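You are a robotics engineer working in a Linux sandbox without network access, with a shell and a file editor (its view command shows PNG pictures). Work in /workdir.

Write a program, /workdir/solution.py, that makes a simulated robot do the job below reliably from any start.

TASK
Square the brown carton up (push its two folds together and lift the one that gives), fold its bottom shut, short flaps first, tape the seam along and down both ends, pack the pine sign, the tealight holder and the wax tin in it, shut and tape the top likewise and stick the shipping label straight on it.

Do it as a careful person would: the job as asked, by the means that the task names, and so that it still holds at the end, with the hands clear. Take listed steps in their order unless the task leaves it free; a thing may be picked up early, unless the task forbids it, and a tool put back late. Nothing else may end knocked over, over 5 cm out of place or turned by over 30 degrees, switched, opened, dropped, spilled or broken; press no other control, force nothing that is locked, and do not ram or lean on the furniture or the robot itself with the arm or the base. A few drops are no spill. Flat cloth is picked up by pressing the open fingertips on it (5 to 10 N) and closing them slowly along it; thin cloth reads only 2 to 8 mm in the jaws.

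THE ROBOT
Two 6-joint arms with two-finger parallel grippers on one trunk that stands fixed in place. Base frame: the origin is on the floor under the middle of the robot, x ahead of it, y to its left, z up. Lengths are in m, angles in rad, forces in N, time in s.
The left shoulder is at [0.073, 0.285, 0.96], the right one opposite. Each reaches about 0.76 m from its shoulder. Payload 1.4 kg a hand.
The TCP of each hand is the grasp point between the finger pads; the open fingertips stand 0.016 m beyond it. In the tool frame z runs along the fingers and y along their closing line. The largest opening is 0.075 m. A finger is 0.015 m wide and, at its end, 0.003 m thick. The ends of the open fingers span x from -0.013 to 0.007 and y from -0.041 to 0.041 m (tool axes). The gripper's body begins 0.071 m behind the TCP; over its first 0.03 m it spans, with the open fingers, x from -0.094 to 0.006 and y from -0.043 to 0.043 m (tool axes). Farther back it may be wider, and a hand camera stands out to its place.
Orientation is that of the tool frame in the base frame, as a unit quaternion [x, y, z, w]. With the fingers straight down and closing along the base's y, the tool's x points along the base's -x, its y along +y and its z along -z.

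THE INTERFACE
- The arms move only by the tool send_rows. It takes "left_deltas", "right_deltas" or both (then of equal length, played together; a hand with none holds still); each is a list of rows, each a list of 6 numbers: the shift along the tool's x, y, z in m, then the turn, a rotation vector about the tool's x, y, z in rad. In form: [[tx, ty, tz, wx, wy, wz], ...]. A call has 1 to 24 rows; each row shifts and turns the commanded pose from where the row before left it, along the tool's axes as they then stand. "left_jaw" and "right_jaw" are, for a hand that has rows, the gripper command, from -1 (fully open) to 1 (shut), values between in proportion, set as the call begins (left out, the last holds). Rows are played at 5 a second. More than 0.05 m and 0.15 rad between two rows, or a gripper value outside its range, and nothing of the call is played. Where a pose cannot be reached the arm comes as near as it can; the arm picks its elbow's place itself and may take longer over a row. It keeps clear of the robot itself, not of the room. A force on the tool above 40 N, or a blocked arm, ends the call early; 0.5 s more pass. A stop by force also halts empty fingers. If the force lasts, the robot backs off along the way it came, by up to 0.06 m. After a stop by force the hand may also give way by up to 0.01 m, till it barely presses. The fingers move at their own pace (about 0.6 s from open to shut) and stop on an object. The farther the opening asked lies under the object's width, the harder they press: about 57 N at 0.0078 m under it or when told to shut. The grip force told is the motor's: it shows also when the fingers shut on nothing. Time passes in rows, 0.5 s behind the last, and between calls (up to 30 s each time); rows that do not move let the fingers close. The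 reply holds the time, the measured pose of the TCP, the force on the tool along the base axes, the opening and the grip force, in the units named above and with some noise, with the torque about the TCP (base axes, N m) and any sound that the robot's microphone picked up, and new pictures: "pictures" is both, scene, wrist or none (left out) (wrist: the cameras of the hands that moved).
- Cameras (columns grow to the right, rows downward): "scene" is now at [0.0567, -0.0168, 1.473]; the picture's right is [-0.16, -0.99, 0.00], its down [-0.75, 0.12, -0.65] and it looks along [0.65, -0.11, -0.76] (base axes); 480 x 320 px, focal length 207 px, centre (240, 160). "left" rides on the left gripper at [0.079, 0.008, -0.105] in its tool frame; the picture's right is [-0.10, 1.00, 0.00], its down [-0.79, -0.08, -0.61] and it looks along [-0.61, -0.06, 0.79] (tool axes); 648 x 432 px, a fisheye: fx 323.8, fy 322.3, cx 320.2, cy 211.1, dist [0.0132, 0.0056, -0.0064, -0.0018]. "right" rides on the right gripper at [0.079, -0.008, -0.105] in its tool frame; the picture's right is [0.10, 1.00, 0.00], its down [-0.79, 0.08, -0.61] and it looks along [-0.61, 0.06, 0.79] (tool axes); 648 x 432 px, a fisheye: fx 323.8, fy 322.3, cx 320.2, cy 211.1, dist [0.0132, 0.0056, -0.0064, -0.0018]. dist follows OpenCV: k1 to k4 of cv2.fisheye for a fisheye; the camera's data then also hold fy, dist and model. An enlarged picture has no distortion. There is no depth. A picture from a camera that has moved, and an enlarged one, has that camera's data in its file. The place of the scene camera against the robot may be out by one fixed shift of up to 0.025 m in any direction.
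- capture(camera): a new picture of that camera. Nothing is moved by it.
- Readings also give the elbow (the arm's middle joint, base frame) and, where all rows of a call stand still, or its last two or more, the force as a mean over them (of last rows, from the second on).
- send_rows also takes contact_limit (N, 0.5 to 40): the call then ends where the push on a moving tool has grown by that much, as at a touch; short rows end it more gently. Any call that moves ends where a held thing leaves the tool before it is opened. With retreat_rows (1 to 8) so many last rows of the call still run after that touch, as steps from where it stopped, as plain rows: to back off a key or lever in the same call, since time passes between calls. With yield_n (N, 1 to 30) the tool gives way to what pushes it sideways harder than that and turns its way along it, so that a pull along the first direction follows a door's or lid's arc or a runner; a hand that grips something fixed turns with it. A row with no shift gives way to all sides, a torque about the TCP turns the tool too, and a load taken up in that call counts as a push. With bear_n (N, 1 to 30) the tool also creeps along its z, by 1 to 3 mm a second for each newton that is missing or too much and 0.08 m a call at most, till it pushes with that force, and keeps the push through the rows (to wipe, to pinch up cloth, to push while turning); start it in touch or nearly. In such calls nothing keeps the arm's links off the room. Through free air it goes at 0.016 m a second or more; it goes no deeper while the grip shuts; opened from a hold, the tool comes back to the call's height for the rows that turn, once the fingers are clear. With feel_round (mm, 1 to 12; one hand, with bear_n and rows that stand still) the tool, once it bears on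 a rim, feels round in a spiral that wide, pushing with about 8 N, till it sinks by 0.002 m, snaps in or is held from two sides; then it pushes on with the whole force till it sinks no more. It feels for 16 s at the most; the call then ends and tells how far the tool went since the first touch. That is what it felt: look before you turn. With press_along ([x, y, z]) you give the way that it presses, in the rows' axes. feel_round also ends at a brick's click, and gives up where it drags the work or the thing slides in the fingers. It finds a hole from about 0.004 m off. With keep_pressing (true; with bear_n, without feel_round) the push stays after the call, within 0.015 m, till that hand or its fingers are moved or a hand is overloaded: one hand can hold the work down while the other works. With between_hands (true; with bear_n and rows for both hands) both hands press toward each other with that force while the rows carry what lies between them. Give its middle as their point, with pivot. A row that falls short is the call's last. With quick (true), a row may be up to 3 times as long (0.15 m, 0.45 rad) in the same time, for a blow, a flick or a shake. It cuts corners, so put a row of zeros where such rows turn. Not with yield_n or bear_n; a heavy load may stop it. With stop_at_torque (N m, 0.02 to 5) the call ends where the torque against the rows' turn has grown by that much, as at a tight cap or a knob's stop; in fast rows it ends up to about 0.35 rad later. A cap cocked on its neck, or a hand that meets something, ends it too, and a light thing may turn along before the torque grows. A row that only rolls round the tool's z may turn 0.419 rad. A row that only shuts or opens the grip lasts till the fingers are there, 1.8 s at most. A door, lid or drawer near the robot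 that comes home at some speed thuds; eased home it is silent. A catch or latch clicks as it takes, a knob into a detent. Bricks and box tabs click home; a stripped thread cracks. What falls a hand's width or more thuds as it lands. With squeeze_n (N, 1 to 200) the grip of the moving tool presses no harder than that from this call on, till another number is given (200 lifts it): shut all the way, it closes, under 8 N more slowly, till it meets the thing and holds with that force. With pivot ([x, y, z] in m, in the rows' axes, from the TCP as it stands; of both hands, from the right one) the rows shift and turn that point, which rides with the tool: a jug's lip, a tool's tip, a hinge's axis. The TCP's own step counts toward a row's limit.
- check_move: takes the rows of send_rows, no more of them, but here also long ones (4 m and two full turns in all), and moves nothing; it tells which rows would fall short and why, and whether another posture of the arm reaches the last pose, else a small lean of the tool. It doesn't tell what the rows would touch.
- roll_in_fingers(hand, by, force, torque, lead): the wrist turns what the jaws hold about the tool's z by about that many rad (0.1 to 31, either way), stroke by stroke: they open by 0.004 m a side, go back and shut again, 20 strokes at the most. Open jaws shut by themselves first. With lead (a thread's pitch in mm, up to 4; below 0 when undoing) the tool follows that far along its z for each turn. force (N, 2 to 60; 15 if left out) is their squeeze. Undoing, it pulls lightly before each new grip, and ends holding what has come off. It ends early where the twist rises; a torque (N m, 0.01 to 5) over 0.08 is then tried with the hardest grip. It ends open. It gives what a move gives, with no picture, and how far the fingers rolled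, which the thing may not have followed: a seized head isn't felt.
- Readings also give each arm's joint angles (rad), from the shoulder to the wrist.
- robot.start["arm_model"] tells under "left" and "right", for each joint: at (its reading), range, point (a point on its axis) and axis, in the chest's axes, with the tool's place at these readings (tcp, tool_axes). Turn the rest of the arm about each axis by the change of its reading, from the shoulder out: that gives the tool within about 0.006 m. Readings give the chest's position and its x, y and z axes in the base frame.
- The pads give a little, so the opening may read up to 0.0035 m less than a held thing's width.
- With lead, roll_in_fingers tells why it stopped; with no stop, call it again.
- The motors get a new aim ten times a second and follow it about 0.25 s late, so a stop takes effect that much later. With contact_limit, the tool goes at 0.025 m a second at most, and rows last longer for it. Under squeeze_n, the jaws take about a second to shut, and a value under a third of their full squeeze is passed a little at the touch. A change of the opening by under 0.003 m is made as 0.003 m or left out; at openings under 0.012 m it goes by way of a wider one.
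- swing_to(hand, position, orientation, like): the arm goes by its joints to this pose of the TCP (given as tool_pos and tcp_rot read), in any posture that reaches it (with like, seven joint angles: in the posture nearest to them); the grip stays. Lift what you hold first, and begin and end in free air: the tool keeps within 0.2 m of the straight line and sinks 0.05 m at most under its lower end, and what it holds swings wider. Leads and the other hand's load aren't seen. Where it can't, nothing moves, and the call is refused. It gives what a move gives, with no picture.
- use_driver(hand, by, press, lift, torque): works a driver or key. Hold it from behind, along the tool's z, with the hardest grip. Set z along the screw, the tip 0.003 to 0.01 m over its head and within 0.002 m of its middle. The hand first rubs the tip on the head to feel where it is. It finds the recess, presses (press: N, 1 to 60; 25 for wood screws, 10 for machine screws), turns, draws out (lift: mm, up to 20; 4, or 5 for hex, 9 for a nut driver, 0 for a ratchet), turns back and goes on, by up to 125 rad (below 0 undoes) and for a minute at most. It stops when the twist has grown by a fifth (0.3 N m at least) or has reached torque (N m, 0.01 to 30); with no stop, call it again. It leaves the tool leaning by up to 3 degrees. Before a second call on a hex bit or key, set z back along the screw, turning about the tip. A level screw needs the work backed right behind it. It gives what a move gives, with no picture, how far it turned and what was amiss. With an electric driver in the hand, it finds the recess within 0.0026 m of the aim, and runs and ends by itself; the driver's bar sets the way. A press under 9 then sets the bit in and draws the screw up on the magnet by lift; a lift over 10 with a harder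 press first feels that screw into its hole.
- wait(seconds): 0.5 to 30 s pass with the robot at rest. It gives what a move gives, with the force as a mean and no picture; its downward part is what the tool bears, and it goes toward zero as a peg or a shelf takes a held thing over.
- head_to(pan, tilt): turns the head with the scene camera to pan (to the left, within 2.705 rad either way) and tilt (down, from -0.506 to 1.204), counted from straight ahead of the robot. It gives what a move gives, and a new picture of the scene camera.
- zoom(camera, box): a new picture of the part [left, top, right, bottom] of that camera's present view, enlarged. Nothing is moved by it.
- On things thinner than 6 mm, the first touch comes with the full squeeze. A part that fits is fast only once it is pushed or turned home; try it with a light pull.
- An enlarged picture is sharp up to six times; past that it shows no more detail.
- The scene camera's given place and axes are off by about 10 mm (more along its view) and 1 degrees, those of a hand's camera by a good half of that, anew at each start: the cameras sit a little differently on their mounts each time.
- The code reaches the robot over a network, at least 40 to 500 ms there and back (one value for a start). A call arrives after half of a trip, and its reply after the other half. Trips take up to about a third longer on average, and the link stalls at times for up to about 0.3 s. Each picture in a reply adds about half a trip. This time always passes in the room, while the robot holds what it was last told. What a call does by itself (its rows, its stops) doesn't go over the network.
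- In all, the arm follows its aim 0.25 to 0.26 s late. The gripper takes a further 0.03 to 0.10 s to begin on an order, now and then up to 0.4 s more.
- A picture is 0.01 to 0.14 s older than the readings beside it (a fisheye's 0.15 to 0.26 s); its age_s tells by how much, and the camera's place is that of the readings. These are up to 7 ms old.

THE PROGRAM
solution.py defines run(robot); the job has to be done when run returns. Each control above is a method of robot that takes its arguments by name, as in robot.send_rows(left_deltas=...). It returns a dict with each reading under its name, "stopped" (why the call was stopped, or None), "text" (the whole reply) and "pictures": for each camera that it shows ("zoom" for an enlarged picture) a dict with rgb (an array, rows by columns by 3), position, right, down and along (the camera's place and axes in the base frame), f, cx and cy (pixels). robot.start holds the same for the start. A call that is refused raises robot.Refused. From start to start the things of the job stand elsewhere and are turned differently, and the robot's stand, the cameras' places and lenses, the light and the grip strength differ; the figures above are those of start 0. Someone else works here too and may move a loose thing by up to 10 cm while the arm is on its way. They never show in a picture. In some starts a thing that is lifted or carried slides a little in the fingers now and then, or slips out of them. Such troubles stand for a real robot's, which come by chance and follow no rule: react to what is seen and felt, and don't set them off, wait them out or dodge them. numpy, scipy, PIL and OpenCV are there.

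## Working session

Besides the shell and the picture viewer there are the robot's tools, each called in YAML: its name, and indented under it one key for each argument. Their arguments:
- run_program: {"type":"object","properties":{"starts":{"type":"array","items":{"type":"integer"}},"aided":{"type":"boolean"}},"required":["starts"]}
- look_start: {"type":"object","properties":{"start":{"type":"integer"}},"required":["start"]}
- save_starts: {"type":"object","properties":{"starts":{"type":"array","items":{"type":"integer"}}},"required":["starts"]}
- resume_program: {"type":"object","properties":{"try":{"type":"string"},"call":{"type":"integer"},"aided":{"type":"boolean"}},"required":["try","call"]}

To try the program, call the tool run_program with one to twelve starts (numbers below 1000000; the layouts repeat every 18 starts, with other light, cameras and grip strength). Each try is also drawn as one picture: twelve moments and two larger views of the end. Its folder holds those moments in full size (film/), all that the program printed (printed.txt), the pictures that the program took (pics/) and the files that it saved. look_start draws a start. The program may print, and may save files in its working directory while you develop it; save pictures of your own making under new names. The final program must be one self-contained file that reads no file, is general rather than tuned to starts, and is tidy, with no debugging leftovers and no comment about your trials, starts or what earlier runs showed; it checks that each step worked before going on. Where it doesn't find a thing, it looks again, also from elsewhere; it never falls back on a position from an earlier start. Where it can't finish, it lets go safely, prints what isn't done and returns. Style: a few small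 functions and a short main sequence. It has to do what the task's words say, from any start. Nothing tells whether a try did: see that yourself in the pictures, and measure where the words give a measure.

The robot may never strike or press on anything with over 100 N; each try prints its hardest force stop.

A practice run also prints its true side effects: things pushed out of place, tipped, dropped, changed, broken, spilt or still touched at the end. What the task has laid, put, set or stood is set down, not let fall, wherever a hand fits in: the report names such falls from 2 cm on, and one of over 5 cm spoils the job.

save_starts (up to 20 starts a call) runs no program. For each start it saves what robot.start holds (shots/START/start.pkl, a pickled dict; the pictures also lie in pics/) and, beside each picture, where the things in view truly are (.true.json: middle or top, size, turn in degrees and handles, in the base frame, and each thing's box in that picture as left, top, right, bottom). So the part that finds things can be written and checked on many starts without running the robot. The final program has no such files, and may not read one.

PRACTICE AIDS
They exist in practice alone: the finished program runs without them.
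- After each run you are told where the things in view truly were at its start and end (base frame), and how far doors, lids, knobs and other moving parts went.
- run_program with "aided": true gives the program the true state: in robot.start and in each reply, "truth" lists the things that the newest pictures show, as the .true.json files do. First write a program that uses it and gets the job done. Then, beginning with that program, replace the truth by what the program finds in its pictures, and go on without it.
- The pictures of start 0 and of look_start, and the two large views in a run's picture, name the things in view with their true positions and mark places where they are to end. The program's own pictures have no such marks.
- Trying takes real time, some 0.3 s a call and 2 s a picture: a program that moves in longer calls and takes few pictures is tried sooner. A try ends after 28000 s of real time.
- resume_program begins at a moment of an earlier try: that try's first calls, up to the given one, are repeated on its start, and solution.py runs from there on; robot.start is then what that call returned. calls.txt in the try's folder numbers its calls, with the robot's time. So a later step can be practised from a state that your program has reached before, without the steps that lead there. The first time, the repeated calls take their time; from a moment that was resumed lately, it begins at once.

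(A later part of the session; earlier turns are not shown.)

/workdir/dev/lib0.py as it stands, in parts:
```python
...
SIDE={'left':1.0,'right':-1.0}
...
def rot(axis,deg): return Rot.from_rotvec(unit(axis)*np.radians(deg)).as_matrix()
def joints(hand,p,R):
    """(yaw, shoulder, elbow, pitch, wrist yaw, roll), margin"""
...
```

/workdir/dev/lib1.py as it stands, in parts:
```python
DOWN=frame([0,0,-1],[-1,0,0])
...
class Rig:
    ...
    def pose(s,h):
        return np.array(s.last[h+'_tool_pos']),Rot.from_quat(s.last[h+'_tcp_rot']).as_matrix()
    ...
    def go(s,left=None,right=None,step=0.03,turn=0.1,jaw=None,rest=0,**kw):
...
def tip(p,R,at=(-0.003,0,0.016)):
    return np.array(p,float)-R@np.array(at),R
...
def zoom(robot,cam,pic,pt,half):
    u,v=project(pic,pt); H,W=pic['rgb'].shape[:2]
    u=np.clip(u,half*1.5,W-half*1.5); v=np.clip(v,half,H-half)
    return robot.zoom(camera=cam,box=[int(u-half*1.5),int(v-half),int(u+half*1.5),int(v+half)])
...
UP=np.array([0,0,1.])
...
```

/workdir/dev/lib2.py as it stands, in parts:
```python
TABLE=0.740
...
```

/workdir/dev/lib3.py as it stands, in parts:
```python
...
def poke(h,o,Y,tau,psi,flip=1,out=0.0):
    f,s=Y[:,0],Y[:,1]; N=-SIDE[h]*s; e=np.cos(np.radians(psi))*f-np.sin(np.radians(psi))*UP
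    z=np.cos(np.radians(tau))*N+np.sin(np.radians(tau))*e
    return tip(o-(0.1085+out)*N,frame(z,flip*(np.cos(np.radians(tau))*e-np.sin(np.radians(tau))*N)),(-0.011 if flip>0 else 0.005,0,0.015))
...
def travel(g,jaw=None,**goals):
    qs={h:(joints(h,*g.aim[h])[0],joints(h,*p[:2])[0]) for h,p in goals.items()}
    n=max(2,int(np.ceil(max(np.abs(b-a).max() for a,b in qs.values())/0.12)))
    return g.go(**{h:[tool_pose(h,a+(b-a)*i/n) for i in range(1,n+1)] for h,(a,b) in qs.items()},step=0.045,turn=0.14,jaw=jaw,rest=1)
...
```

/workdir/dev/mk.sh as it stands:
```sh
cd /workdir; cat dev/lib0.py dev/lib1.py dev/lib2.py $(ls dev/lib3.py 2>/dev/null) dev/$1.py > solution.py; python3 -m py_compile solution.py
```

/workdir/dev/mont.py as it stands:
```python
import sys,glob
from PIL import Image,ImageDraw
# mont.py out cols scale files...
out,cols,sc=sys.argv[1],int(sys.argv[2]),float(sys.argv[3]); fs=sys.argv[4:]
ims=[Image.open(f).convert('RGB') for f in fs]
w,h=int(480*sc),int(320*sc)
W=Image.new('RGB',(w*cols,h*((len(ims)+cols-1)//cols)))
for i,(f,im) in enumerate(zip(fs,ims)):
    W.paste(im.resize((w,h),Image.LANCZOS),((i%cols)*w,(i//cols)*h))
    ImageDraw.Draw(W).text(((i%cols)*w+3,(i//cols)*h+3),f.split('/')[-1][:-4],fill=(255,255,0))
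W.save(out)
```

run_program:
  starts: [1]
  aided: true

```text
start 1: the program ran to its end; ended at 39 s after 35 calls; force stops 0; side effects: none; picture: runs/063_start1/film.png
truly, at the start (base frame, m): pine sign middle [0.591, -0.479, 0.764], turned -143.0 degrees; brown carton inside top [0.385, 0.045, 0.818], turned -90.0 degrees; tealight holder middle [0.481, -0.409, 0.775], turned -149.0 degrees; wax tin middle [0.562, -0.354, 0.769], turned -145.0 degrees; shipping label middle [0.505, 0.407, 0.83], turned -90.0 degrees; brown carton left bottom flap middle [0.345, 0.075, 0.748], turned to 0.0 degrees (shut 90.0, open 0.0); brown carton front bottom flap middle [0.341, 0.045, 0.742], turned to 0.0 degrees (shut 90.0, open 0.0); brown carton left wall middle [0.43, 0.075, 0.748], turned to 2.0 degrees (shut 90.0, open 0.0); red tape gun middle [0.434, 0.267, 0.784], turned 0.0 degrees; brown carton left top flap middle [0.515, 0.075, 0.748], turned to 0.0 degrees (shut 90.0, open 0.0); brown carton back bottom flap middle [0.341, -0.105, 0.751], turned to 0.0 degrees (shut 90.0, open 0.0); brown carton front top flap middle [0.519, 0.045, 0.742], turned to 0.0 degrees (shut 90.0, open 0.0); brown carton back wall middle [0.43, -0.105, 0.751], turned to 178.0 degrees (shut 90.0, open 0.0); brown carton right bottom flap middle [0.345, -0.135, 0.744], turned to -0.0 degrees (shut 90.0, open 0.0); black work board middle [0.44, 0.335, 0.747], turned -90.0 degrees; brown carton right wall middle [0.43, -0.135, 0.744], turned to 2.0 degrees (shut 90.0, open 0.0)
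truly, at the end (base frame, m): pine sign middle [0.591, -0.479, 0.764], turned -143.0 degrees; brown carton inside top [0.377, 0.088, 0.818], turned -88.0 degrees; wax tin middle [0.562, -0.354, 0.769], turned -145.0 degrees; shipping label middle [0.433, 0.003, 0.753], turned -177.0 degrees; brown carton left wall middle [0.421, 0.119, 0.748], turned to 2.0 degrees (shut 90.0, open 0.0); brown carton back bottom flap middle [0.337, -0.063, 0.751], turned to 0.0 degrees (shut 90.0, open 0.0); brown carton back wall middle [0.425, -0.061, 0.751], turned to 178.0 degrees (shut 90.0, open 0.0); brown carton front top flap middle [0.51, 0.091, 0.742], turned to 0.0 degrees (shut 90.0, open 0.0); brown carton left top flap middle [0.506, 0.121, 0.748], turned to 0.0 degrees (shut 90.0, open 0.0); brown carton front bottom flap middle [0.333, 0.086, 0.742], turned to 0.0 degrees (shut 90.0, open 0.0); brown carton left bottom flap middle [0.336, 0.117, 0.748], turned to 0.0 degrees (shut 90.0, open 0.0); brown carton back top flap middle [0.514, -0.059, 0.751], turned to 0.0 degrees (shut 90.0, open 0.0); red tape gun middle [0.434, 0.267, 0.784], turned 0.0 degrees; black work board middle [0.441, 0.335, 0.747], turned -90.0 degrees; carton leaflet middle [0.698, -0.03, 0.873], turned -90.0 degrees; label feeder middle [0.532, 0.407, 0.792], turned -90.0 degrees
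truly, parts that move: brown carton left bottom flap turns from 90 (shut) to 0 (open) degrees: 0 at the start, 0 to 0 on the way, 0 at the end; brown carton front bottom flap turns from 90 (shut) to 0 (open) degrees: 0 at the start, 0 to 0 on the way, 0 at the end; brown carton left wall turns from 90 (shut) to 0 (open) degrees: 2 at the start, 2 to 2 on the way, 2 at the end; brown carton left top flap turns from 90 (shut) to 0 (open) degrees: 0 at the start, 0 to 0 on the way, 0 at the end; brown carton back bottom flap turns from 90 (shut) to 0 (open) degrees: 0 at the start, 0 to 0 on the way, 0 at the end; brown carton front top flap turns from 90 (shut) to 0 (open) degrees: 0 at the start, 0 to 0 on the way, 0 at the end; brown carton back wall turns from 90 (shut) to 0 (open) degrees: 178 at the start, 178 to 178 on the way, 178 at the end; brown carton right bottom flap turns from 90 (shut) to 0 (open) degrees: -0 at the start, -0 to -0 on the way, -0 at the end
at [0.461 0.408 0.834] 0.0338 [([0.505, 0.407, 0.83], -90.0, 0, [0.829, 0.831])]
shut [0.473 0.411 0.851] 0.0 [([0.519, 0.411, 0.842], -89.0, 0, [0.83, 0.854])]
peel [0.442 0.403 0.871] 0.0002 [([0.487, 0.4, 0.851], -90.0, 19, [0.83, 0.872])]
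up [0.413 0.407 0.971] 0.0002 [([0.442, 0.405, 0.926], -89.0, 55, [0.88, 0.971])]
over [ 0.429 -0.034  0.849] 0.0002 [([0.435, -0.053, 0.808], -178.0, 56, [0.764, 0.853])]
touch [ 0.433 -0.037  0.83 ] 0.0002 [([0.441, -0.06, 0.793], -178.0, 48, [0.753, 0.833])]
20 [ 0.434 -0.007  0.789] 0.0002 [([0.44, -0.045, 0.773], -179.0, 20, [0.753, 0.793])]
3 [ 0.434 -0.003  0.769] 0.0002 [([0.44, -0.043, 0.763], -179.0, 0, [0.753, 0.774])]
open [ 0.434 -0.004  0.771] 0.0112 [([0.44, -0.042, 0.761], -179.0, 0, [0.753, 0.77])]
out [0.431 0.022 0.761] 0.0112 [([0.44, -0.018, 0.757], -176.0, 0, [0.753, 0.761])]
away [0.427 0.06  0.79 ] 0.0112 [([0.433, 0.003, 0.753], -177.0, 0, [0.753, 0.754])]
```

```bash
cd /workdir; d=$(ls -d runs/* | tail -1)/pics; python3 dev/mont.py pics/a.png 5 0.65 $(ls $d/*.png | grep -v -e 000_ -e scene | sed -n '1p;3p;8,30p')
```

```text
(no output)
```

View /workdir/pics/a.png

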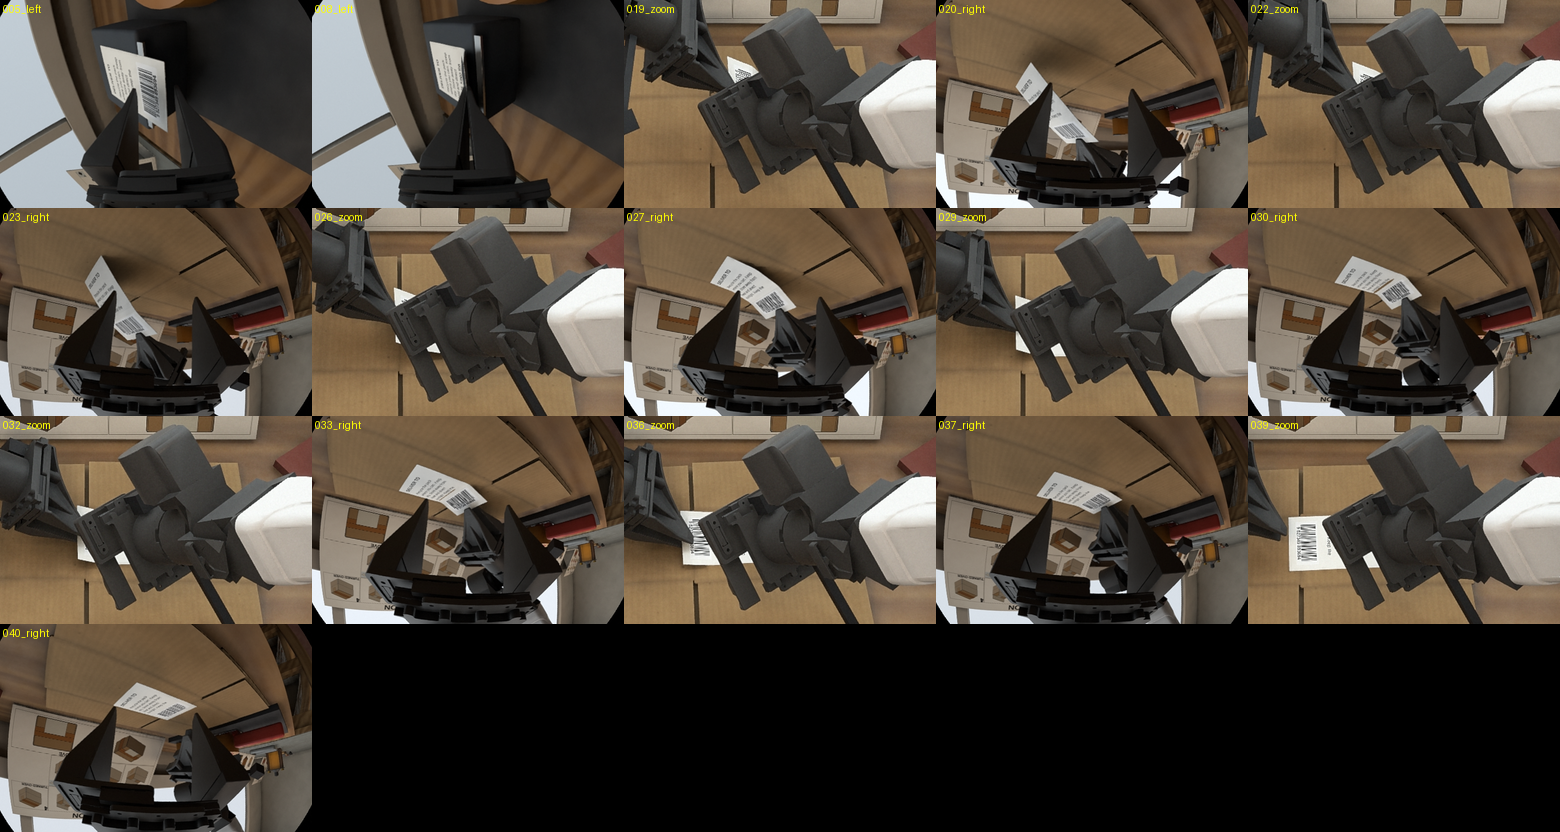

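```bash
cd /workdir; python3 dev/mont.py pics/a.png 3 1.0 $(ls runs/033_start1/pics/*zoom.png | tail -1) $(ls runs/043_start1/pics/*zoom.png | tail -1) $(ls runs/048_start1/pics/*zoom.png | tail -1) $(ls runs/053_start1/pics/*zoom.png | tail -1) $(ls runs/058_start1/pics/*zoom.png | sed -n 3p) $(ls runs/058_start1/pics/*zoom.png | sed -n 6p)
```

```text
(no output)
```

View /workdir/pics/a.png

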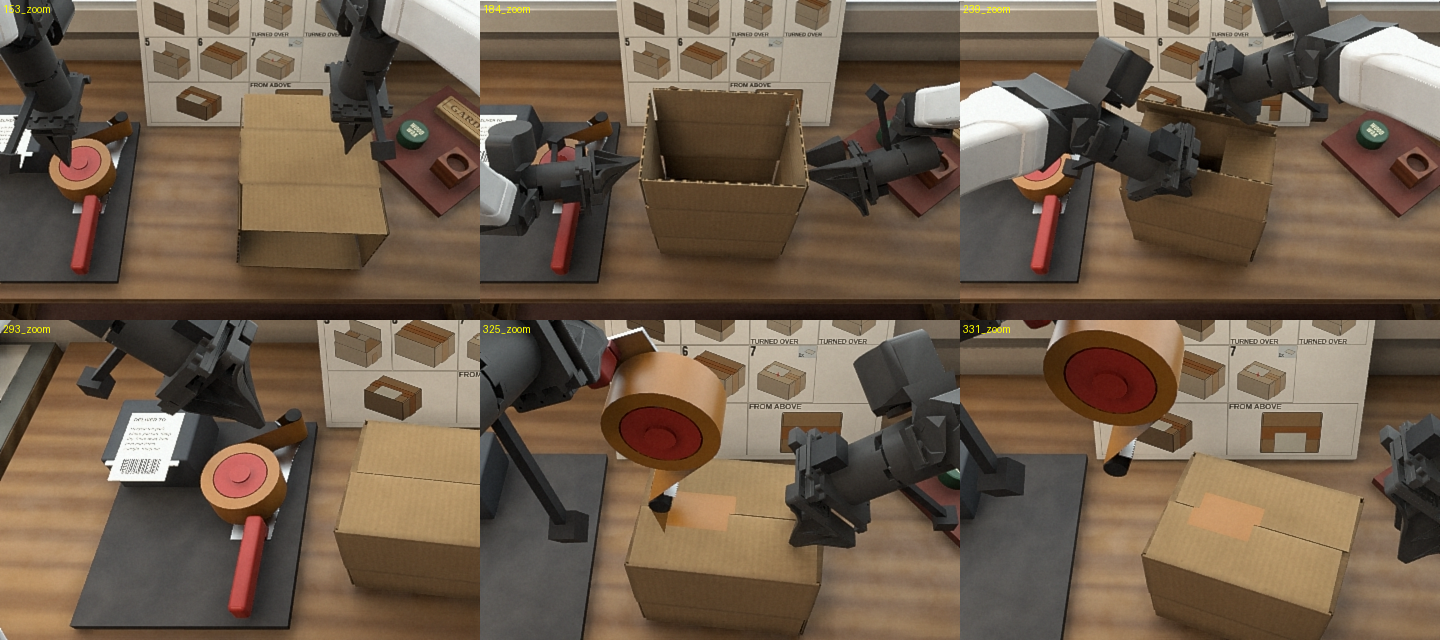

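```bash
cd /workdir; cat > dev/e31.py <<'EOF'
import pickle
def run(robot):
    g=Rig(robot); data=[]
    park={h:([0.22,0.5*SIDE[h],1.0],rot(UP,50*SIDE[h])@DOWN) for h in SIDE}
    g.travel(**park,jaw=1)
    r=robot.head_to(pan=0,tilt=1.0); pic=r['pictures']['scene']
    def snap(tag,pt,half):
        r=zoom(robot,'scene',pic,pt,half*pic['f']/np.linalg.norm(np.array(pt)-pic['position']))
        data.append(dict(tag=tag,pic=r['pictures']['zoom'],truth=r['truth'],pose={h:g.pose(h) for h in SIDE})); return {t['name']:t for t in r['truth']}
    data.append(dict(tag='all',pic=pic,truth=r['truth']))
    th=snap('carton',[0.4,-0.03,0.75],0.25); snap('gun',[0.45,0.33,0.78],0.22); snap('goods',[0.42,-0.42,0.76],0.2)
    t=th['brown carton inside']; Y=rot(UP,t['yaw']+90); c=np.array([*t['top'][:2],TABLE])+Y[:,0]*0.045-0.075*Y[:,1]
    snap('carton',c,0.18)
    for h in SIDE:
        for k,(tau,psi,flip,d) in enumerate([(40,70,1,[0.05,0.06,0.04]),(60,90,1,[0.05,0.06,0.04]),(20,40,-1,[0.05,0.0,0.12]),(42,90,1,[0.0,-0.03,0.17]),(40,40,1,[0.03,0.05,0.04])]):
            P=c+np.array(d)*[1,SIDE[h],1]; P[0]=np.clip(P[0],0.36,0.46); p,R=tip(P,poke(h,P,np.eye(3),tau,psi,flip)[1])
            if joints(h,p,R)[1]<0.05: continue
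            g.travel(**{h:(p,R)}); g.go(**{h:(p,R)},rest=2); snap((h,k),P,0.08)
        g.travel(**{h:park[h]})
    pickle.dump(data,open('data.pkl','wb'))
    robot.head_to(pan=2.5,tilt=-0.4)
EOF
sh dev/mk.sh e31
```

```text
(no output)
```

run_program:
  starts: [0,3,4,11,14,17]
  aided: true

```text
start 0: the program ran to its end; ended at 75 s after 40 calls; force stops 0; side effects: none; picture: runs/064_start0/film.png
truly, at the start (base frame, m): pine sign middle [0.582, -0.487, 0.764], turned -94.0 degrees; brown carton inside top [0.386, -0.092, 0.818], turned -93.0 degrees; tealight holder middle [0.458, -0.525, 0.775], turned -100.0 degrees; wax tin middle [0.468, -0.427, 0.769], turned -96.0 degrees; shipping label middle [0.628, 0.351, 0.83], turned -87.0 degrees; brown carton left bottom flap middle [0.347, -0.06, 0.748], turned to 0.0 degrees (shut 90.0, open 0.0); brown carton front bottom flap middle [0.341, -0.09, 0.742], turned to 0.0 degrees (shut 90.0, open 0.0); brown carton left wall middle [0.432, -0.064, 0.748], turned to 2.0 degrees (shut 90.0, open 0.0); brown carton back bottom flap middle [0.334, -0.239, 0.751], turned to 0.0 degrees (shut 90.0, open 0.0); brown carton left top flap middle [0.516, -0.068, 0.748], turned to 0.0 degrees (shut 90.0, open 0.0); brown carton right bottom flap middle [0.337, -0.27, 0.744], turned to -0.0 degrees (shut 90.0, open 0.0); brown carton front top flap middle [0.519, -0.098, 0.742], turned to 0.0 degrees (shut 90.0, open 0.0); brown carton back wall middle [0.423, -0.244, 0.751], turned to 178.0 degrees (shut 90.0, open 0.0); red work board middle [0.513, -0.48, 0.747], turned -96.0 degrees; brown carton back top flap middle [0.512, -0.248, 0.751], turned to 0.0 degrees (shut 90.0, open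 0.0); red tape gun middle [0.562, 0.208, 0.784], turned 3.0 degrees
truly, at the end (base frame, m): pine sign middle [0.582, -0.487, 0.764], turned -94.0 degrees; brown carton inside top [0.384, -0.087, 0.818], turned -92.0 degrees; tealight holder middle [0.458, -0.525, 0.775], turned -100.0 degrees; wax tin middle [0.467, -0.429, 0.769], turned -94.0 degrees; shipping label middle [0.628, 0.351, 0.83], turned -87.0 degrees; brown carton right bottom flap middle [0.337, -0.265, 0.744], turned to -0.0 degrees (shut 90.0, open 0.0); brown carton back bottom flap middle [0.334, -0.235, 0.751], turned to 0.0 degrees (shut 90.0, open 0.0); red work board middle [0.513, -0.48, 0.747], turned -96.0 degrees; brown carton right wall middle [0.421, -0.268, 0.744], turned to 2.0 degrees (shut 90.0, open 0.0); brown carton back wall middle [0.423, -0.238, 0.751], turned to 178.0 degrees (shut 90.0, open 0.0)
truly, parts that move: brown carton left bottom flap turns from 90 (shut) to 0 (open) degrees: 0 at the start, 0 to 0 on the way, 0 at the end; brown carton front bottom flap turns from 90 (shut) to 0 (open) degrees: 0 at the start, 0 to 0 on the way, 0 at the end; brown carton left wall turns from 90 (shut) to 0 (open) degrees: 2 at the start, 2 to 2 on the way, 2 at the end; brown carton back bottom flap turns from 90 (shut) to 0 (open) degrees: 0 at the start, 0 to 0 on the way, 0 at the end; brown carton left top flap turns from 90 (shut) to 0 (open) degrees: 0 at the start, 0 to 0 on the way, 0 at the end; brown carton right bottom flap turns from 90 (shut) to 0 (open) degrees: -0 at the start, -0 to -0 on the way, -0 at the end; brown carton front top flap turns from 90 (shut) to 0 (open) degrees: 0 at the start, 0 to 0 on the way, 0 at the end; brown carton back wall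 turns from 90 (shut) to 0 (open) degrees: 178 at the start, 178 to 178 on the way, 178 at the end

start 3: the program ran to its end; ended at 84 s after 43 calls; force stops 0; side effects: none; picture: runs/064_start3/film.png
truly, at the start (base frame, m): pine sign middle [0.529, -0.335, 0.764], turned -68.0 degrees; brown carton inside top [0.348, 0.069, 0.818], turned -96.0 degrees; tealight holder middle [0.433, -0.423, 0.775], turned -74.0 degrees; wax tin middle [0.399, -0.331, 0.769], turned -70.0 degrees; shipping label middle [0.569, 0.495, 0.83], turned -93.0 degrees; brown carton back bottom flap middle [0.289, -0.076, 0.751], turned to 0.0 degrees (shut 90.0, open 0.0); brown carton left bottom flap middle [0.311, 0.103, 0.748], turned to 0.0 degrees (shut 90.0, open 0.0); brown carton front bottom flap middle [0.304, 0.074, 0.742], turned to 0.0 degrees (shut 90.0, open 0.0); brown carton back wall middle [0.378, -0.084, 0.751], turned to 178.0 degrees (shut 90.0, open 0.0); brown carton left wall middle [0.396, 0.095, 0.748], turned to 2.0 degrees (shut 90.0, open 0.0); brown carton back top flap middle [0.466, -0.093, 0.751], turned to 0.0 degrees (shut 90.0, open 0.0); brown carton left top flap middle [0.48, 0.086, 0.748], turned to 0.0 degrees (shut 90.0, open 0.0); brown carton front top flap middle [0.481, 0.056, 0.742], turned to 0.0 degrees (shut 90.0, open 0.0); red work board middle [0.463, -0.359, 0.747], turned -70.0 degrees; carton leaflet middle [0.689, 0.014, 0.873], turned -91.0 degrees; red tape gun middle [0.491, 0.358, 0.784], turned -3.0 degrees
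truly, at the end (base frame, m): pine sign middle [0.535, -0.365, 0.764], turned -60.0 degrees; brown carton inside top [0.348, 0.069, 0.818], turned -96.0 degrees; tealight holder middle [0.433, -0.423, 0.775], turned -74.0 degrees; wax tin middle [0.396, -0.337, 0.769], turned -73.0 degrees; shipping label middle [0.569, 0.495, 0.83], turned -93.0 degrees; red work board middle [0.463, -0.359, 0.747], turned -70.0 degrees; black work board middle [0.5, 0.426, 0.747], turned -93.0 degrees; red tape gun middle [0.491, 0.358, 0.784], turned -3.0 degrees; label feeder middle [0.595, 0.493, 0.792], turned -93.0 degrees
truly, parts that move: brown carton back bottom flap turns from 90 (shut) to 0 (open) degrees: 0 at the start, 0 to 0 on the way, 0 at the end; brown carton left bottom flap turns from 90 (shut) to 0 (open) degrees: 0 at the start, 0 to 0 on the way, 0 at the end; brown carton front bottom flap turns from 90 (shut) to 0 (open) degrees: 0 at the start, 0 to 0 on the way, 0 at the end; brown carton back wall turns from 90 (shut) to 0 (open) degrees: 178 at the start, 178 to 178 on the way, 178 at the end; brown carton left wall turns from 90 (shut) to 0 (open) degrees: 2 at the start, 2 to 2 on the way, 2 at the end; brown carton back top flap turns from 90 (shut) to 0 (open) degrees: 0 at the start, 0 to 0 on the way, 0 at the end; brown carton left top flap turns from 90 (shut) to 0 (open) degrees: 0 at the start, 0 to 0 on the way, 0 at the end; brown carton front top flap turns from 90 (shut) to 0 (open) degrees: 0 at the start, 0 to 0 on the way, 0 at the end

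start 4: the program ran to its end; ended at 85 s after 37 calls; force stops 0; side effects: none; picture: runs/064_start4/film.png
truly, at the start (base frame, m): pine sign middle [0.517, -0.491, 0.764], turned -33.0 degrees; brown carton inside top [0.453, -0.12, 0.818], turned -94.0 degrees; tealight holder middle [0.49, -0.618, 0.775], turned -39.0 degrees; wax tin middle [0.409, -0.562, 0.769], turned -35.0 degrees; shipping label middle [0.588, 0.34, 0.83], turned -95.0 degrees; brown carton left bottom flap middle [0.415, -0.087, 0.748], turned to 0.0 degrees (shut 90.0, open 0.0); brown carton front bottom flap middle [0.409, -0.117, 0.742], turned to 0.0 degrees (shut 90.0, open 0.0); brown carton left wall middle [0.499, -0.093, 0.748], turned to 2.0 degrees (shut 90.0, open 0.0); brown carton back bottom flap middle [0.399, -0.266, 0.751], turned to 0.0 degrees (shut 90.0, open 0.0); red work board middle [0.477, -0.548, 0.747], turned -35.0 degrees; brown carton right bottom flap middle [0.4, -0.297, 0.744], turned to -0.0 degrees (shut 90.0, open 0.0); brown carton left top flap middle [0.584, -0.099, 0.748], turned to 0.0 degrees (shut 90.0, open 0.0); brown carton back wall middle [0.487, -0.272, 0.751], turned to 178.0 degrees (shut 90.0, open 0.0); red tape gun middle [0.504, 0.207, 0.784], turned -5.0 degrees; black work board middle [0.516, 0.274, 0.747], turned -95.0 degrees
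truly, at the end (base frame, m): brown carton middle [0.508, -0.133, 0.742], turned -91.0 degrees; pine sign middle [0.521, -0.506, 0.764], turned -34.0 degrees; brown carton inside top [0.464, -0.133, 0.818], turned -91.0 degrees; tealight holder middle [0.491, -0.632, 0.775], turned -40.0 degrees; wax tin middle [0.412, -0.575, 0.769], turned -36.0 degrees; shipping label middle [0.587, 0.342, 0.83], turned -97.0 degrees; red work board middle [0.48, -0.563, 0.747], turned -36.0 degrees; brown carton right bottom flap middle [0.421, -0.312, 0.744], turned to 0.0 degrees (shut 90.0, open 0.0); brown carton back bottom flap middle [0.417, -0.282, 0.751], turned to 0.0 degrees (shut 90.0, open 0.0); brown carton back wall middle [0.506, -0.283, 0.751], turned to 178.0 degrees (shut 90.0, open 0.0)
truly, parts that move: brown carton left bottom flap turns from 90 (shut) to 0 (open) degrees: 0 at the start, 0 to 0 on the way, 0 at the end; brown carton front bottom flap turns from 90 (shut) to 0 (open) degrees: 0 at the start, 0 to 0.1 on the way, 0.1 at the end; brown carton left wall turns from 90 (shut) to 0 (open) degrees: 2 at the start, 2 to 2 on the way, 2 at the end; brown carton back bottom flap turns from 90 (shut) to 0 (open) degrees: 0 at the start, 0 to 0 on the way, 0 at the end; brown carton right bottom flap turns from 90 (shut) to 0 (open) degrees: -0 at the start, -0 to -0 on the way, 0 at the end; brown carton left top flap turns from 90 (shut) to 0 (open) degrees: 0 at the start, 0 to 0 on the way, 0 at the end; brown carton back wall turns from 90 (shut) to 0 (open) degrees: 178 at the start, 178 to 178 on the way, 178 at the end; brown carton front top flap turns from 90 (shut) to 0 (open) degrees: 0 at the start, 0 to 0.1 on the way, 0.1 at the end

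start 11: the program ran to its end; ended at 83 s after 43 calls; force stops 0; side effects: none; picture: runs/064_start11/film.png
truly, at the start (base frame, m): pine sign middle [0.487, -0.344, 0.764], turned -94.0 degrees; brown carton inside top [0.356, 0.029, 0.818], turned -97.0 degrees; tealight holder middle [0.362, -0.38, 0.775], turned -100.0 degrees; wax tin middle [0.373, -0.283, 0.769], turned -96.0 degrees; shipping label middle [0.54, 0.426, 0.83], turned -86.0 degrees; brown carton left bottom flap middle [0.319, 0.064, 0.748], turned to 0.0 degrees (shut 90.0, open 0.0); brown carton front bottom flap middle [0.312, 0.035, 0.742], turned to 0.0 degrees (shut 90.0, open 0.0); brown carton left wall middle [0.404, 0.054, 0.748], turned to 2.0 degrees (shut 90.0, open 0.0); brown carton left top flap middle [0.488, 0.044, 0.748], turned to 0.0 degrees (shut 90.0, open 0.0); brown carton front top flap middle [0.488, 0.013, 0.742], turned to 0.0 degrees (shut 90.0, open 0.0); red work board middle [0.418, -0.336, 0.747], turned -96.0 degrees; red tape gun middle [0.479, 0.281, 0.784], turned 4.0 degrees; brown carton back bottom flap middle [0.294, -0.114, 0.751], turned to 0.0 degrees (shut 90.0, open 0.0); brown carton back wall middle [0.382, -0.125, 0.751], turned to 178.0 degrees (shut 90.0, open 0.0); brown carton right bottom flap middle [0.294, -0.145, 0.744], turned to -0.0 degrees (shut 90.0, open 0.0); black work board middle [0.481, 0.349, 0.747], turned -86.0 degrees
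truly, at the end (base frame, m): pine sign middle [0.472, -0.438, 0.764], turned -90.0 degrees; brown carton inside top [0.368, 0.029, 0.818], turned -99.0 degrees; tealight holder middle [0.352, -0.398, 0.775], turned -107.0 degrees; wax tin middle [0.371, -0.301, 0.769], turned -102.0 degrees; shipping label middle [0.541, 0.426, 0.83], turned -86.0 degrees; red tape gun middle [0.47, 0.44, 0.784], turned -135.0 degrees; red work board middle [0.413, -0.357, 0.747], turned -101.0 degrees; black work board middle [0.481, 0.35, 0.747], turned -86.0 degrees; label feeder middle [0.567, 0.428, 0.792], turned -86.0 degrees; brown carton right bottom flap middle [0.301, -0.143, 0.744], turned to 0.0 degrees (shut 90.0, open 0.0); brown carton right wall middle [0.385, -0.155, 0.744], turned to 2.0 degrees (shut 90.0, open 0.0)
truly, parts that move: brown carton left bottom flap turns from 90 (shut) to 0 (open) degrees: 0 at the start, 0 to 0 on the way, 0 at the end; brown carton front bottom flap turns from 90 (shut) to 0 (open) degrees: 0 at the start, 0 to 0 on the way, 0 at the end; brown carton left wall turns from 90 (shut) to 0 (open) degrees: 2 at the start, 2 to 2 on the way, 2 at the end; brown carton left top flap turns from 90 (shut) to 0 (open) degrees: 0 at the start, 0 to 0 on the way, 0 at the end; brown carton front top flap turns from 90 (shut) to 0 (open) degrees: 0 at the start, 0 to 0 on the way, 0 at the end; brown carton back bottom flap turns from 90 (shut) to 0 (open) degrees: 0 at the start, 0 to 0 on the way, 0 at the end; brown carton back wall turns from 90 (shut) to 0 (open) degrees: 178 at the start, 178 to 178 on the way, 178 at the end; brown carton right bottom flap turns from 90 (shut) to 0 (open) degrees: -0 at the start, -0 to -0 on the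 way, 0 at the end

start 14: the program ran to its end; ended at 72 s after 37 calls; force stops 0; side effects: none; picture: runs/064_start14/film.png
truly, at the start (base frame, m): pine sign middle [0.267, -0.421, 0.764], turned 57.0 degrees; brown carton inside top [0.285, -0.005, 0.818], turned -90.0 degrees; tealight holder middle [0.394, -0.45, 0.775], turned 51.0 degrees; wax tin middle [0.337, -0.53, 0.769], turned 55.0 degrees; shipping label middle [0.405, 0.357, 0.83], turned -90.0 degrees; brown carton left bottom flap middle [0.245, 0.025, 0.748], turned to 0.0 degrees (shut 90.0, open 0.0); brown carton left wall middle [0.33, 0.025, 0.748], turned to 2.0 degrees (shut 90.0, open 0.0); brown carton front bottom flap middle [0.241, -0.005, 0.742], turned to 0.0 degrees (shut 90.0, open 0.0); brown carton left top flap middle [0.415, 0.025, 0.748], turned to 0.0 degrees (shut 90.0, open 0.0); brown carton front top flap middle [0.419, -0.005, 0.742], turned to 0.0 degrees (shut 90.0, open 0.0); brown carton right bottom flap middle [0.245, -0.185, 0.744], turned to -0.0 degrees (shut 90.0, open 0.0); brown carton back bottom flap middle [0.241, -0.155, 0.751], turned to 0.0 degrees (shut 90.0, open 0.0); red tape gun middle [0.333, 0.217, 0.784], turned 0.0 degrees; brown carton back wall middle [0.33, -0.155, 0.751], turned to 178.0 degrees (shut 90.0, open 0.0); red work board middle [0.324, -0.462, 0.747], turned 55.0 degrees; brown carton back top flap middle [0.419, -0.155, 0.751], turned to 0.0 degrees (shut 90.0, open 0.0)
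truly, at the end (base frame, m): pine sign middle [0.267, -0.421, 0.764], turned 57.0 degrees; brown carton inside top [0.285, -0.005, 0.818], turned -90.0 degrees; tealight holder middle [0.394, -0.45, 0.775], turned 51.0 degrees; wax tin middle [0.337, -0.53, 0.769], turned 55.0 degrees; shipping label middle [0.387, 0.398, 0.83], turned -113.0 degrees; red work board middle [0.324, -0.462, 0.747], turned 55.0 degrees; label feeder middle [0.411, 0.388, 0.792], turned -113.0 degrees; black work board middle [0.34, 0.285, 0.747], turned -90.0 degrees; brown carton right bottom flap middle [0.245, -0.185, 0.744], turned to -0.0 degrees (shut 90.0, open 0.0); red tape gun middle [0.434, 0.195, 0.784], turned 93.0 degrees; brown carton right wall middle [0.33, -0.185, 0.744], turned to 2.0 degrees (shut 90.0, open 0.0); brown carton back bottom flap middle [0.241, -0.155, 0.751], turned to 0.0 degrees (shut 90.0, open 0.0); brown carton back wall middle [0.33, -0.155, 0.751], turned to 178.0 degrees (shut 90.0, open 0.0); scrap tray middle [0.358, 0.81, 0.752], turned -90.0 degrees; brown carton right top flap middle [0.415, -0.185, 0.744], turned to -0.0 degrees (shut 90.0, open 0.0)
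truly, parts that move: brown carton left bottom flap turns from 90 (shut) to 0 (open) degrees: 0 at the start, 0 to 0 on the way, 0 at the end; brown carton left wall turns from 90 (shut) to 0 (open) degrees: 2 at the start, 2 to 2 on the way, 2 at the end; brown carton front bottom flap turns from 90 (shut) to 0 (open) degrees: 0 at the start, 0 to 0 on the way, 0 at the end; brown carton left top flap turns from 90 (shut) to 0 (open) degrees: 0 at the start, 0 to 0.2 on the way, 0.2 at the end; brown carton front top flap turns from 90 (shut) to 0 (open) degrees: 0 at the start, 0 to 0 on the way, 0 at the end; brown carton right bottom flap turns from 90 (shut) to 0 (open) degrees: -0 at the start, -0 to -0 on the way, -0 at the end; brown carton back bottom flap turns from 90 (shut) to 0 (open) degrees: 0 at the start, 0 to 0 on the way, 0 at the end; brown carton back wall turns from 90 (shut) to 0 (open) degrees: 178 at the start, 178 to 178 on the way, 178 at the end

start 17: the program ran to its end; ended at 82 s after 40 calls; force stops 0; side effects: none; picture: runs/064_start17/film.png
truly, at the start (base frame, m): pine sign middle [0.493, -0.445, 0.764], turned -91.0 degrees; brown carton inside top [0.297, 0.006, 0.818], turned -79.0 degrees; tealight holder middle [0.371, -0.49, 0.775], turned -97.0 degrees; wax tin middle [0.376, -0.392, 0.769], turned -93.0 degrees; shipping label middle [0.464, 0.365, 0.83], turned -91.0 degrees; brown carton left bottom flap middle [0.252, 0.028, 0.748], turned to 0.0 degrees (shut 90.0, open 0.0); brown carton front bottom flap middle [0.254, -0.002, 0.742], turned to 0.0 degrees (shut 90.0, open 0.0); brown carton left wall middle [0.335, 0.045, 0.748], turned to 2.0 degrees (shut 90.0, open 0.0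); brown carton back bottom flap middle [0.283, -0.149, 0.751], turned to 0.0 degrees (shut 90.0, open 0.0); brown carton back wall middle [0.37, -0.132, 0.751], turned to 178.0 degrees (shut 90.0, open 0.0); brown carton left top flap middle [0.418, 0.061, 0.748], turned to 0.0 degrees (shut 90.0, open 0.0); brown carton front top flap middle [0.428, 0.032, 0.742], turned to 0.0 degrees (shut 90.0, open 0.0); brown carton back top flap middle [0.457, -0.115, 0.751], turned to 0.0 degrees (shut 90.0, open 0.0); red work board middle [0.424, -0.442, 0.747], turned -93.0 degrees; red tape gun middle [0.39, 0.226, 0.784], turned -1.0 degrees; carton leaflet middle [0.636, -0.088, 0.873], turned -88.0 degrees
truly, at the end (base frame, m): pine sign middle [0.493, -0.445, 0.764], turned -91.0 degrees; brown carton inside top [0.297, 0.006, 0.818], turned -79.0 degrees; tealight holder middle [0.371, -0.49, 0.775], turned -97.0 degrees; wax tin middle [0.367, -0.421, 0.769], turned -86.0 degrees; shipping label middle [0.445, 0.446, 0.83], turned -132.0 degrees; red work board middle [0.424, -0.442, 0.747], turned -93.0 degrees; label feeder middle [0.465, 0.429, 0.792], turned -132.0 degrees; black work board middle [0.398, 0.295, 0.747], turned -91.0 degrees; red tape gun middle [0.444, 0.264, 0.784], turned -32.0 degrees; brown carton right bottom flap middle [0.292, -0.178, 0.744], turned to -0.0 degrees (shut 90.0, open 0.0); brown carton back bottom flap middle [0.283, -0.149, 0.751], turned to 0.0 degrees (shut 90.0, open 0.0)
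truly, parts that move: brown carton left bottom flap turns from 90 (shut) to 0 (open) degrees: 0 at the start, 0 to 0 on the way, 0 at the end; brown carton front bottom flap turns from 90 (shut) to 0 (open) degrees: 0 at the start, 0 to 0 on the way, 0 at the end; brown carton left wall turns from 90 (shut) to 0 (open) degrees: 2 at the start, 2 to 2 on the way, 2 at the end; brown carton back bottom flap turns from 90 (shut) to 0 (open) degrees: 0 at the start, 0 to 0 on the way, 0 at the end; brown carton back wall turns from 90 (shut) to 0 (open) degrees: 178 at the start, 178 to 178 on the way, 178 at the end; brown carton left top flap turns from 90 (shut) to 0 (open) degrees: 0 at the start, 0 to 0 on the way, 0 at the end; brown carton front top flap turns from 90 (shut) to 0 (open) degrees: 0 at the start, 0 to 0 on the way, 0 at the end; brown carton back top flap turns from 90 (shut) to 0 (open) degrees: 0 at the start, 0 to 0 on the way, 0 at the end
```

```bash
cd /workdir; ls runs/064_start0; python3 dev/mont.py pics/a.png 5 0.65 $(ls runs/064_start0/pics/*zoom.png) $(ls runs/064_start14/pics/*zoom.png | head -11)
```

```text
calls.txt
data.pkl
film
film.png
pics
printed.txt
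solution.py
```

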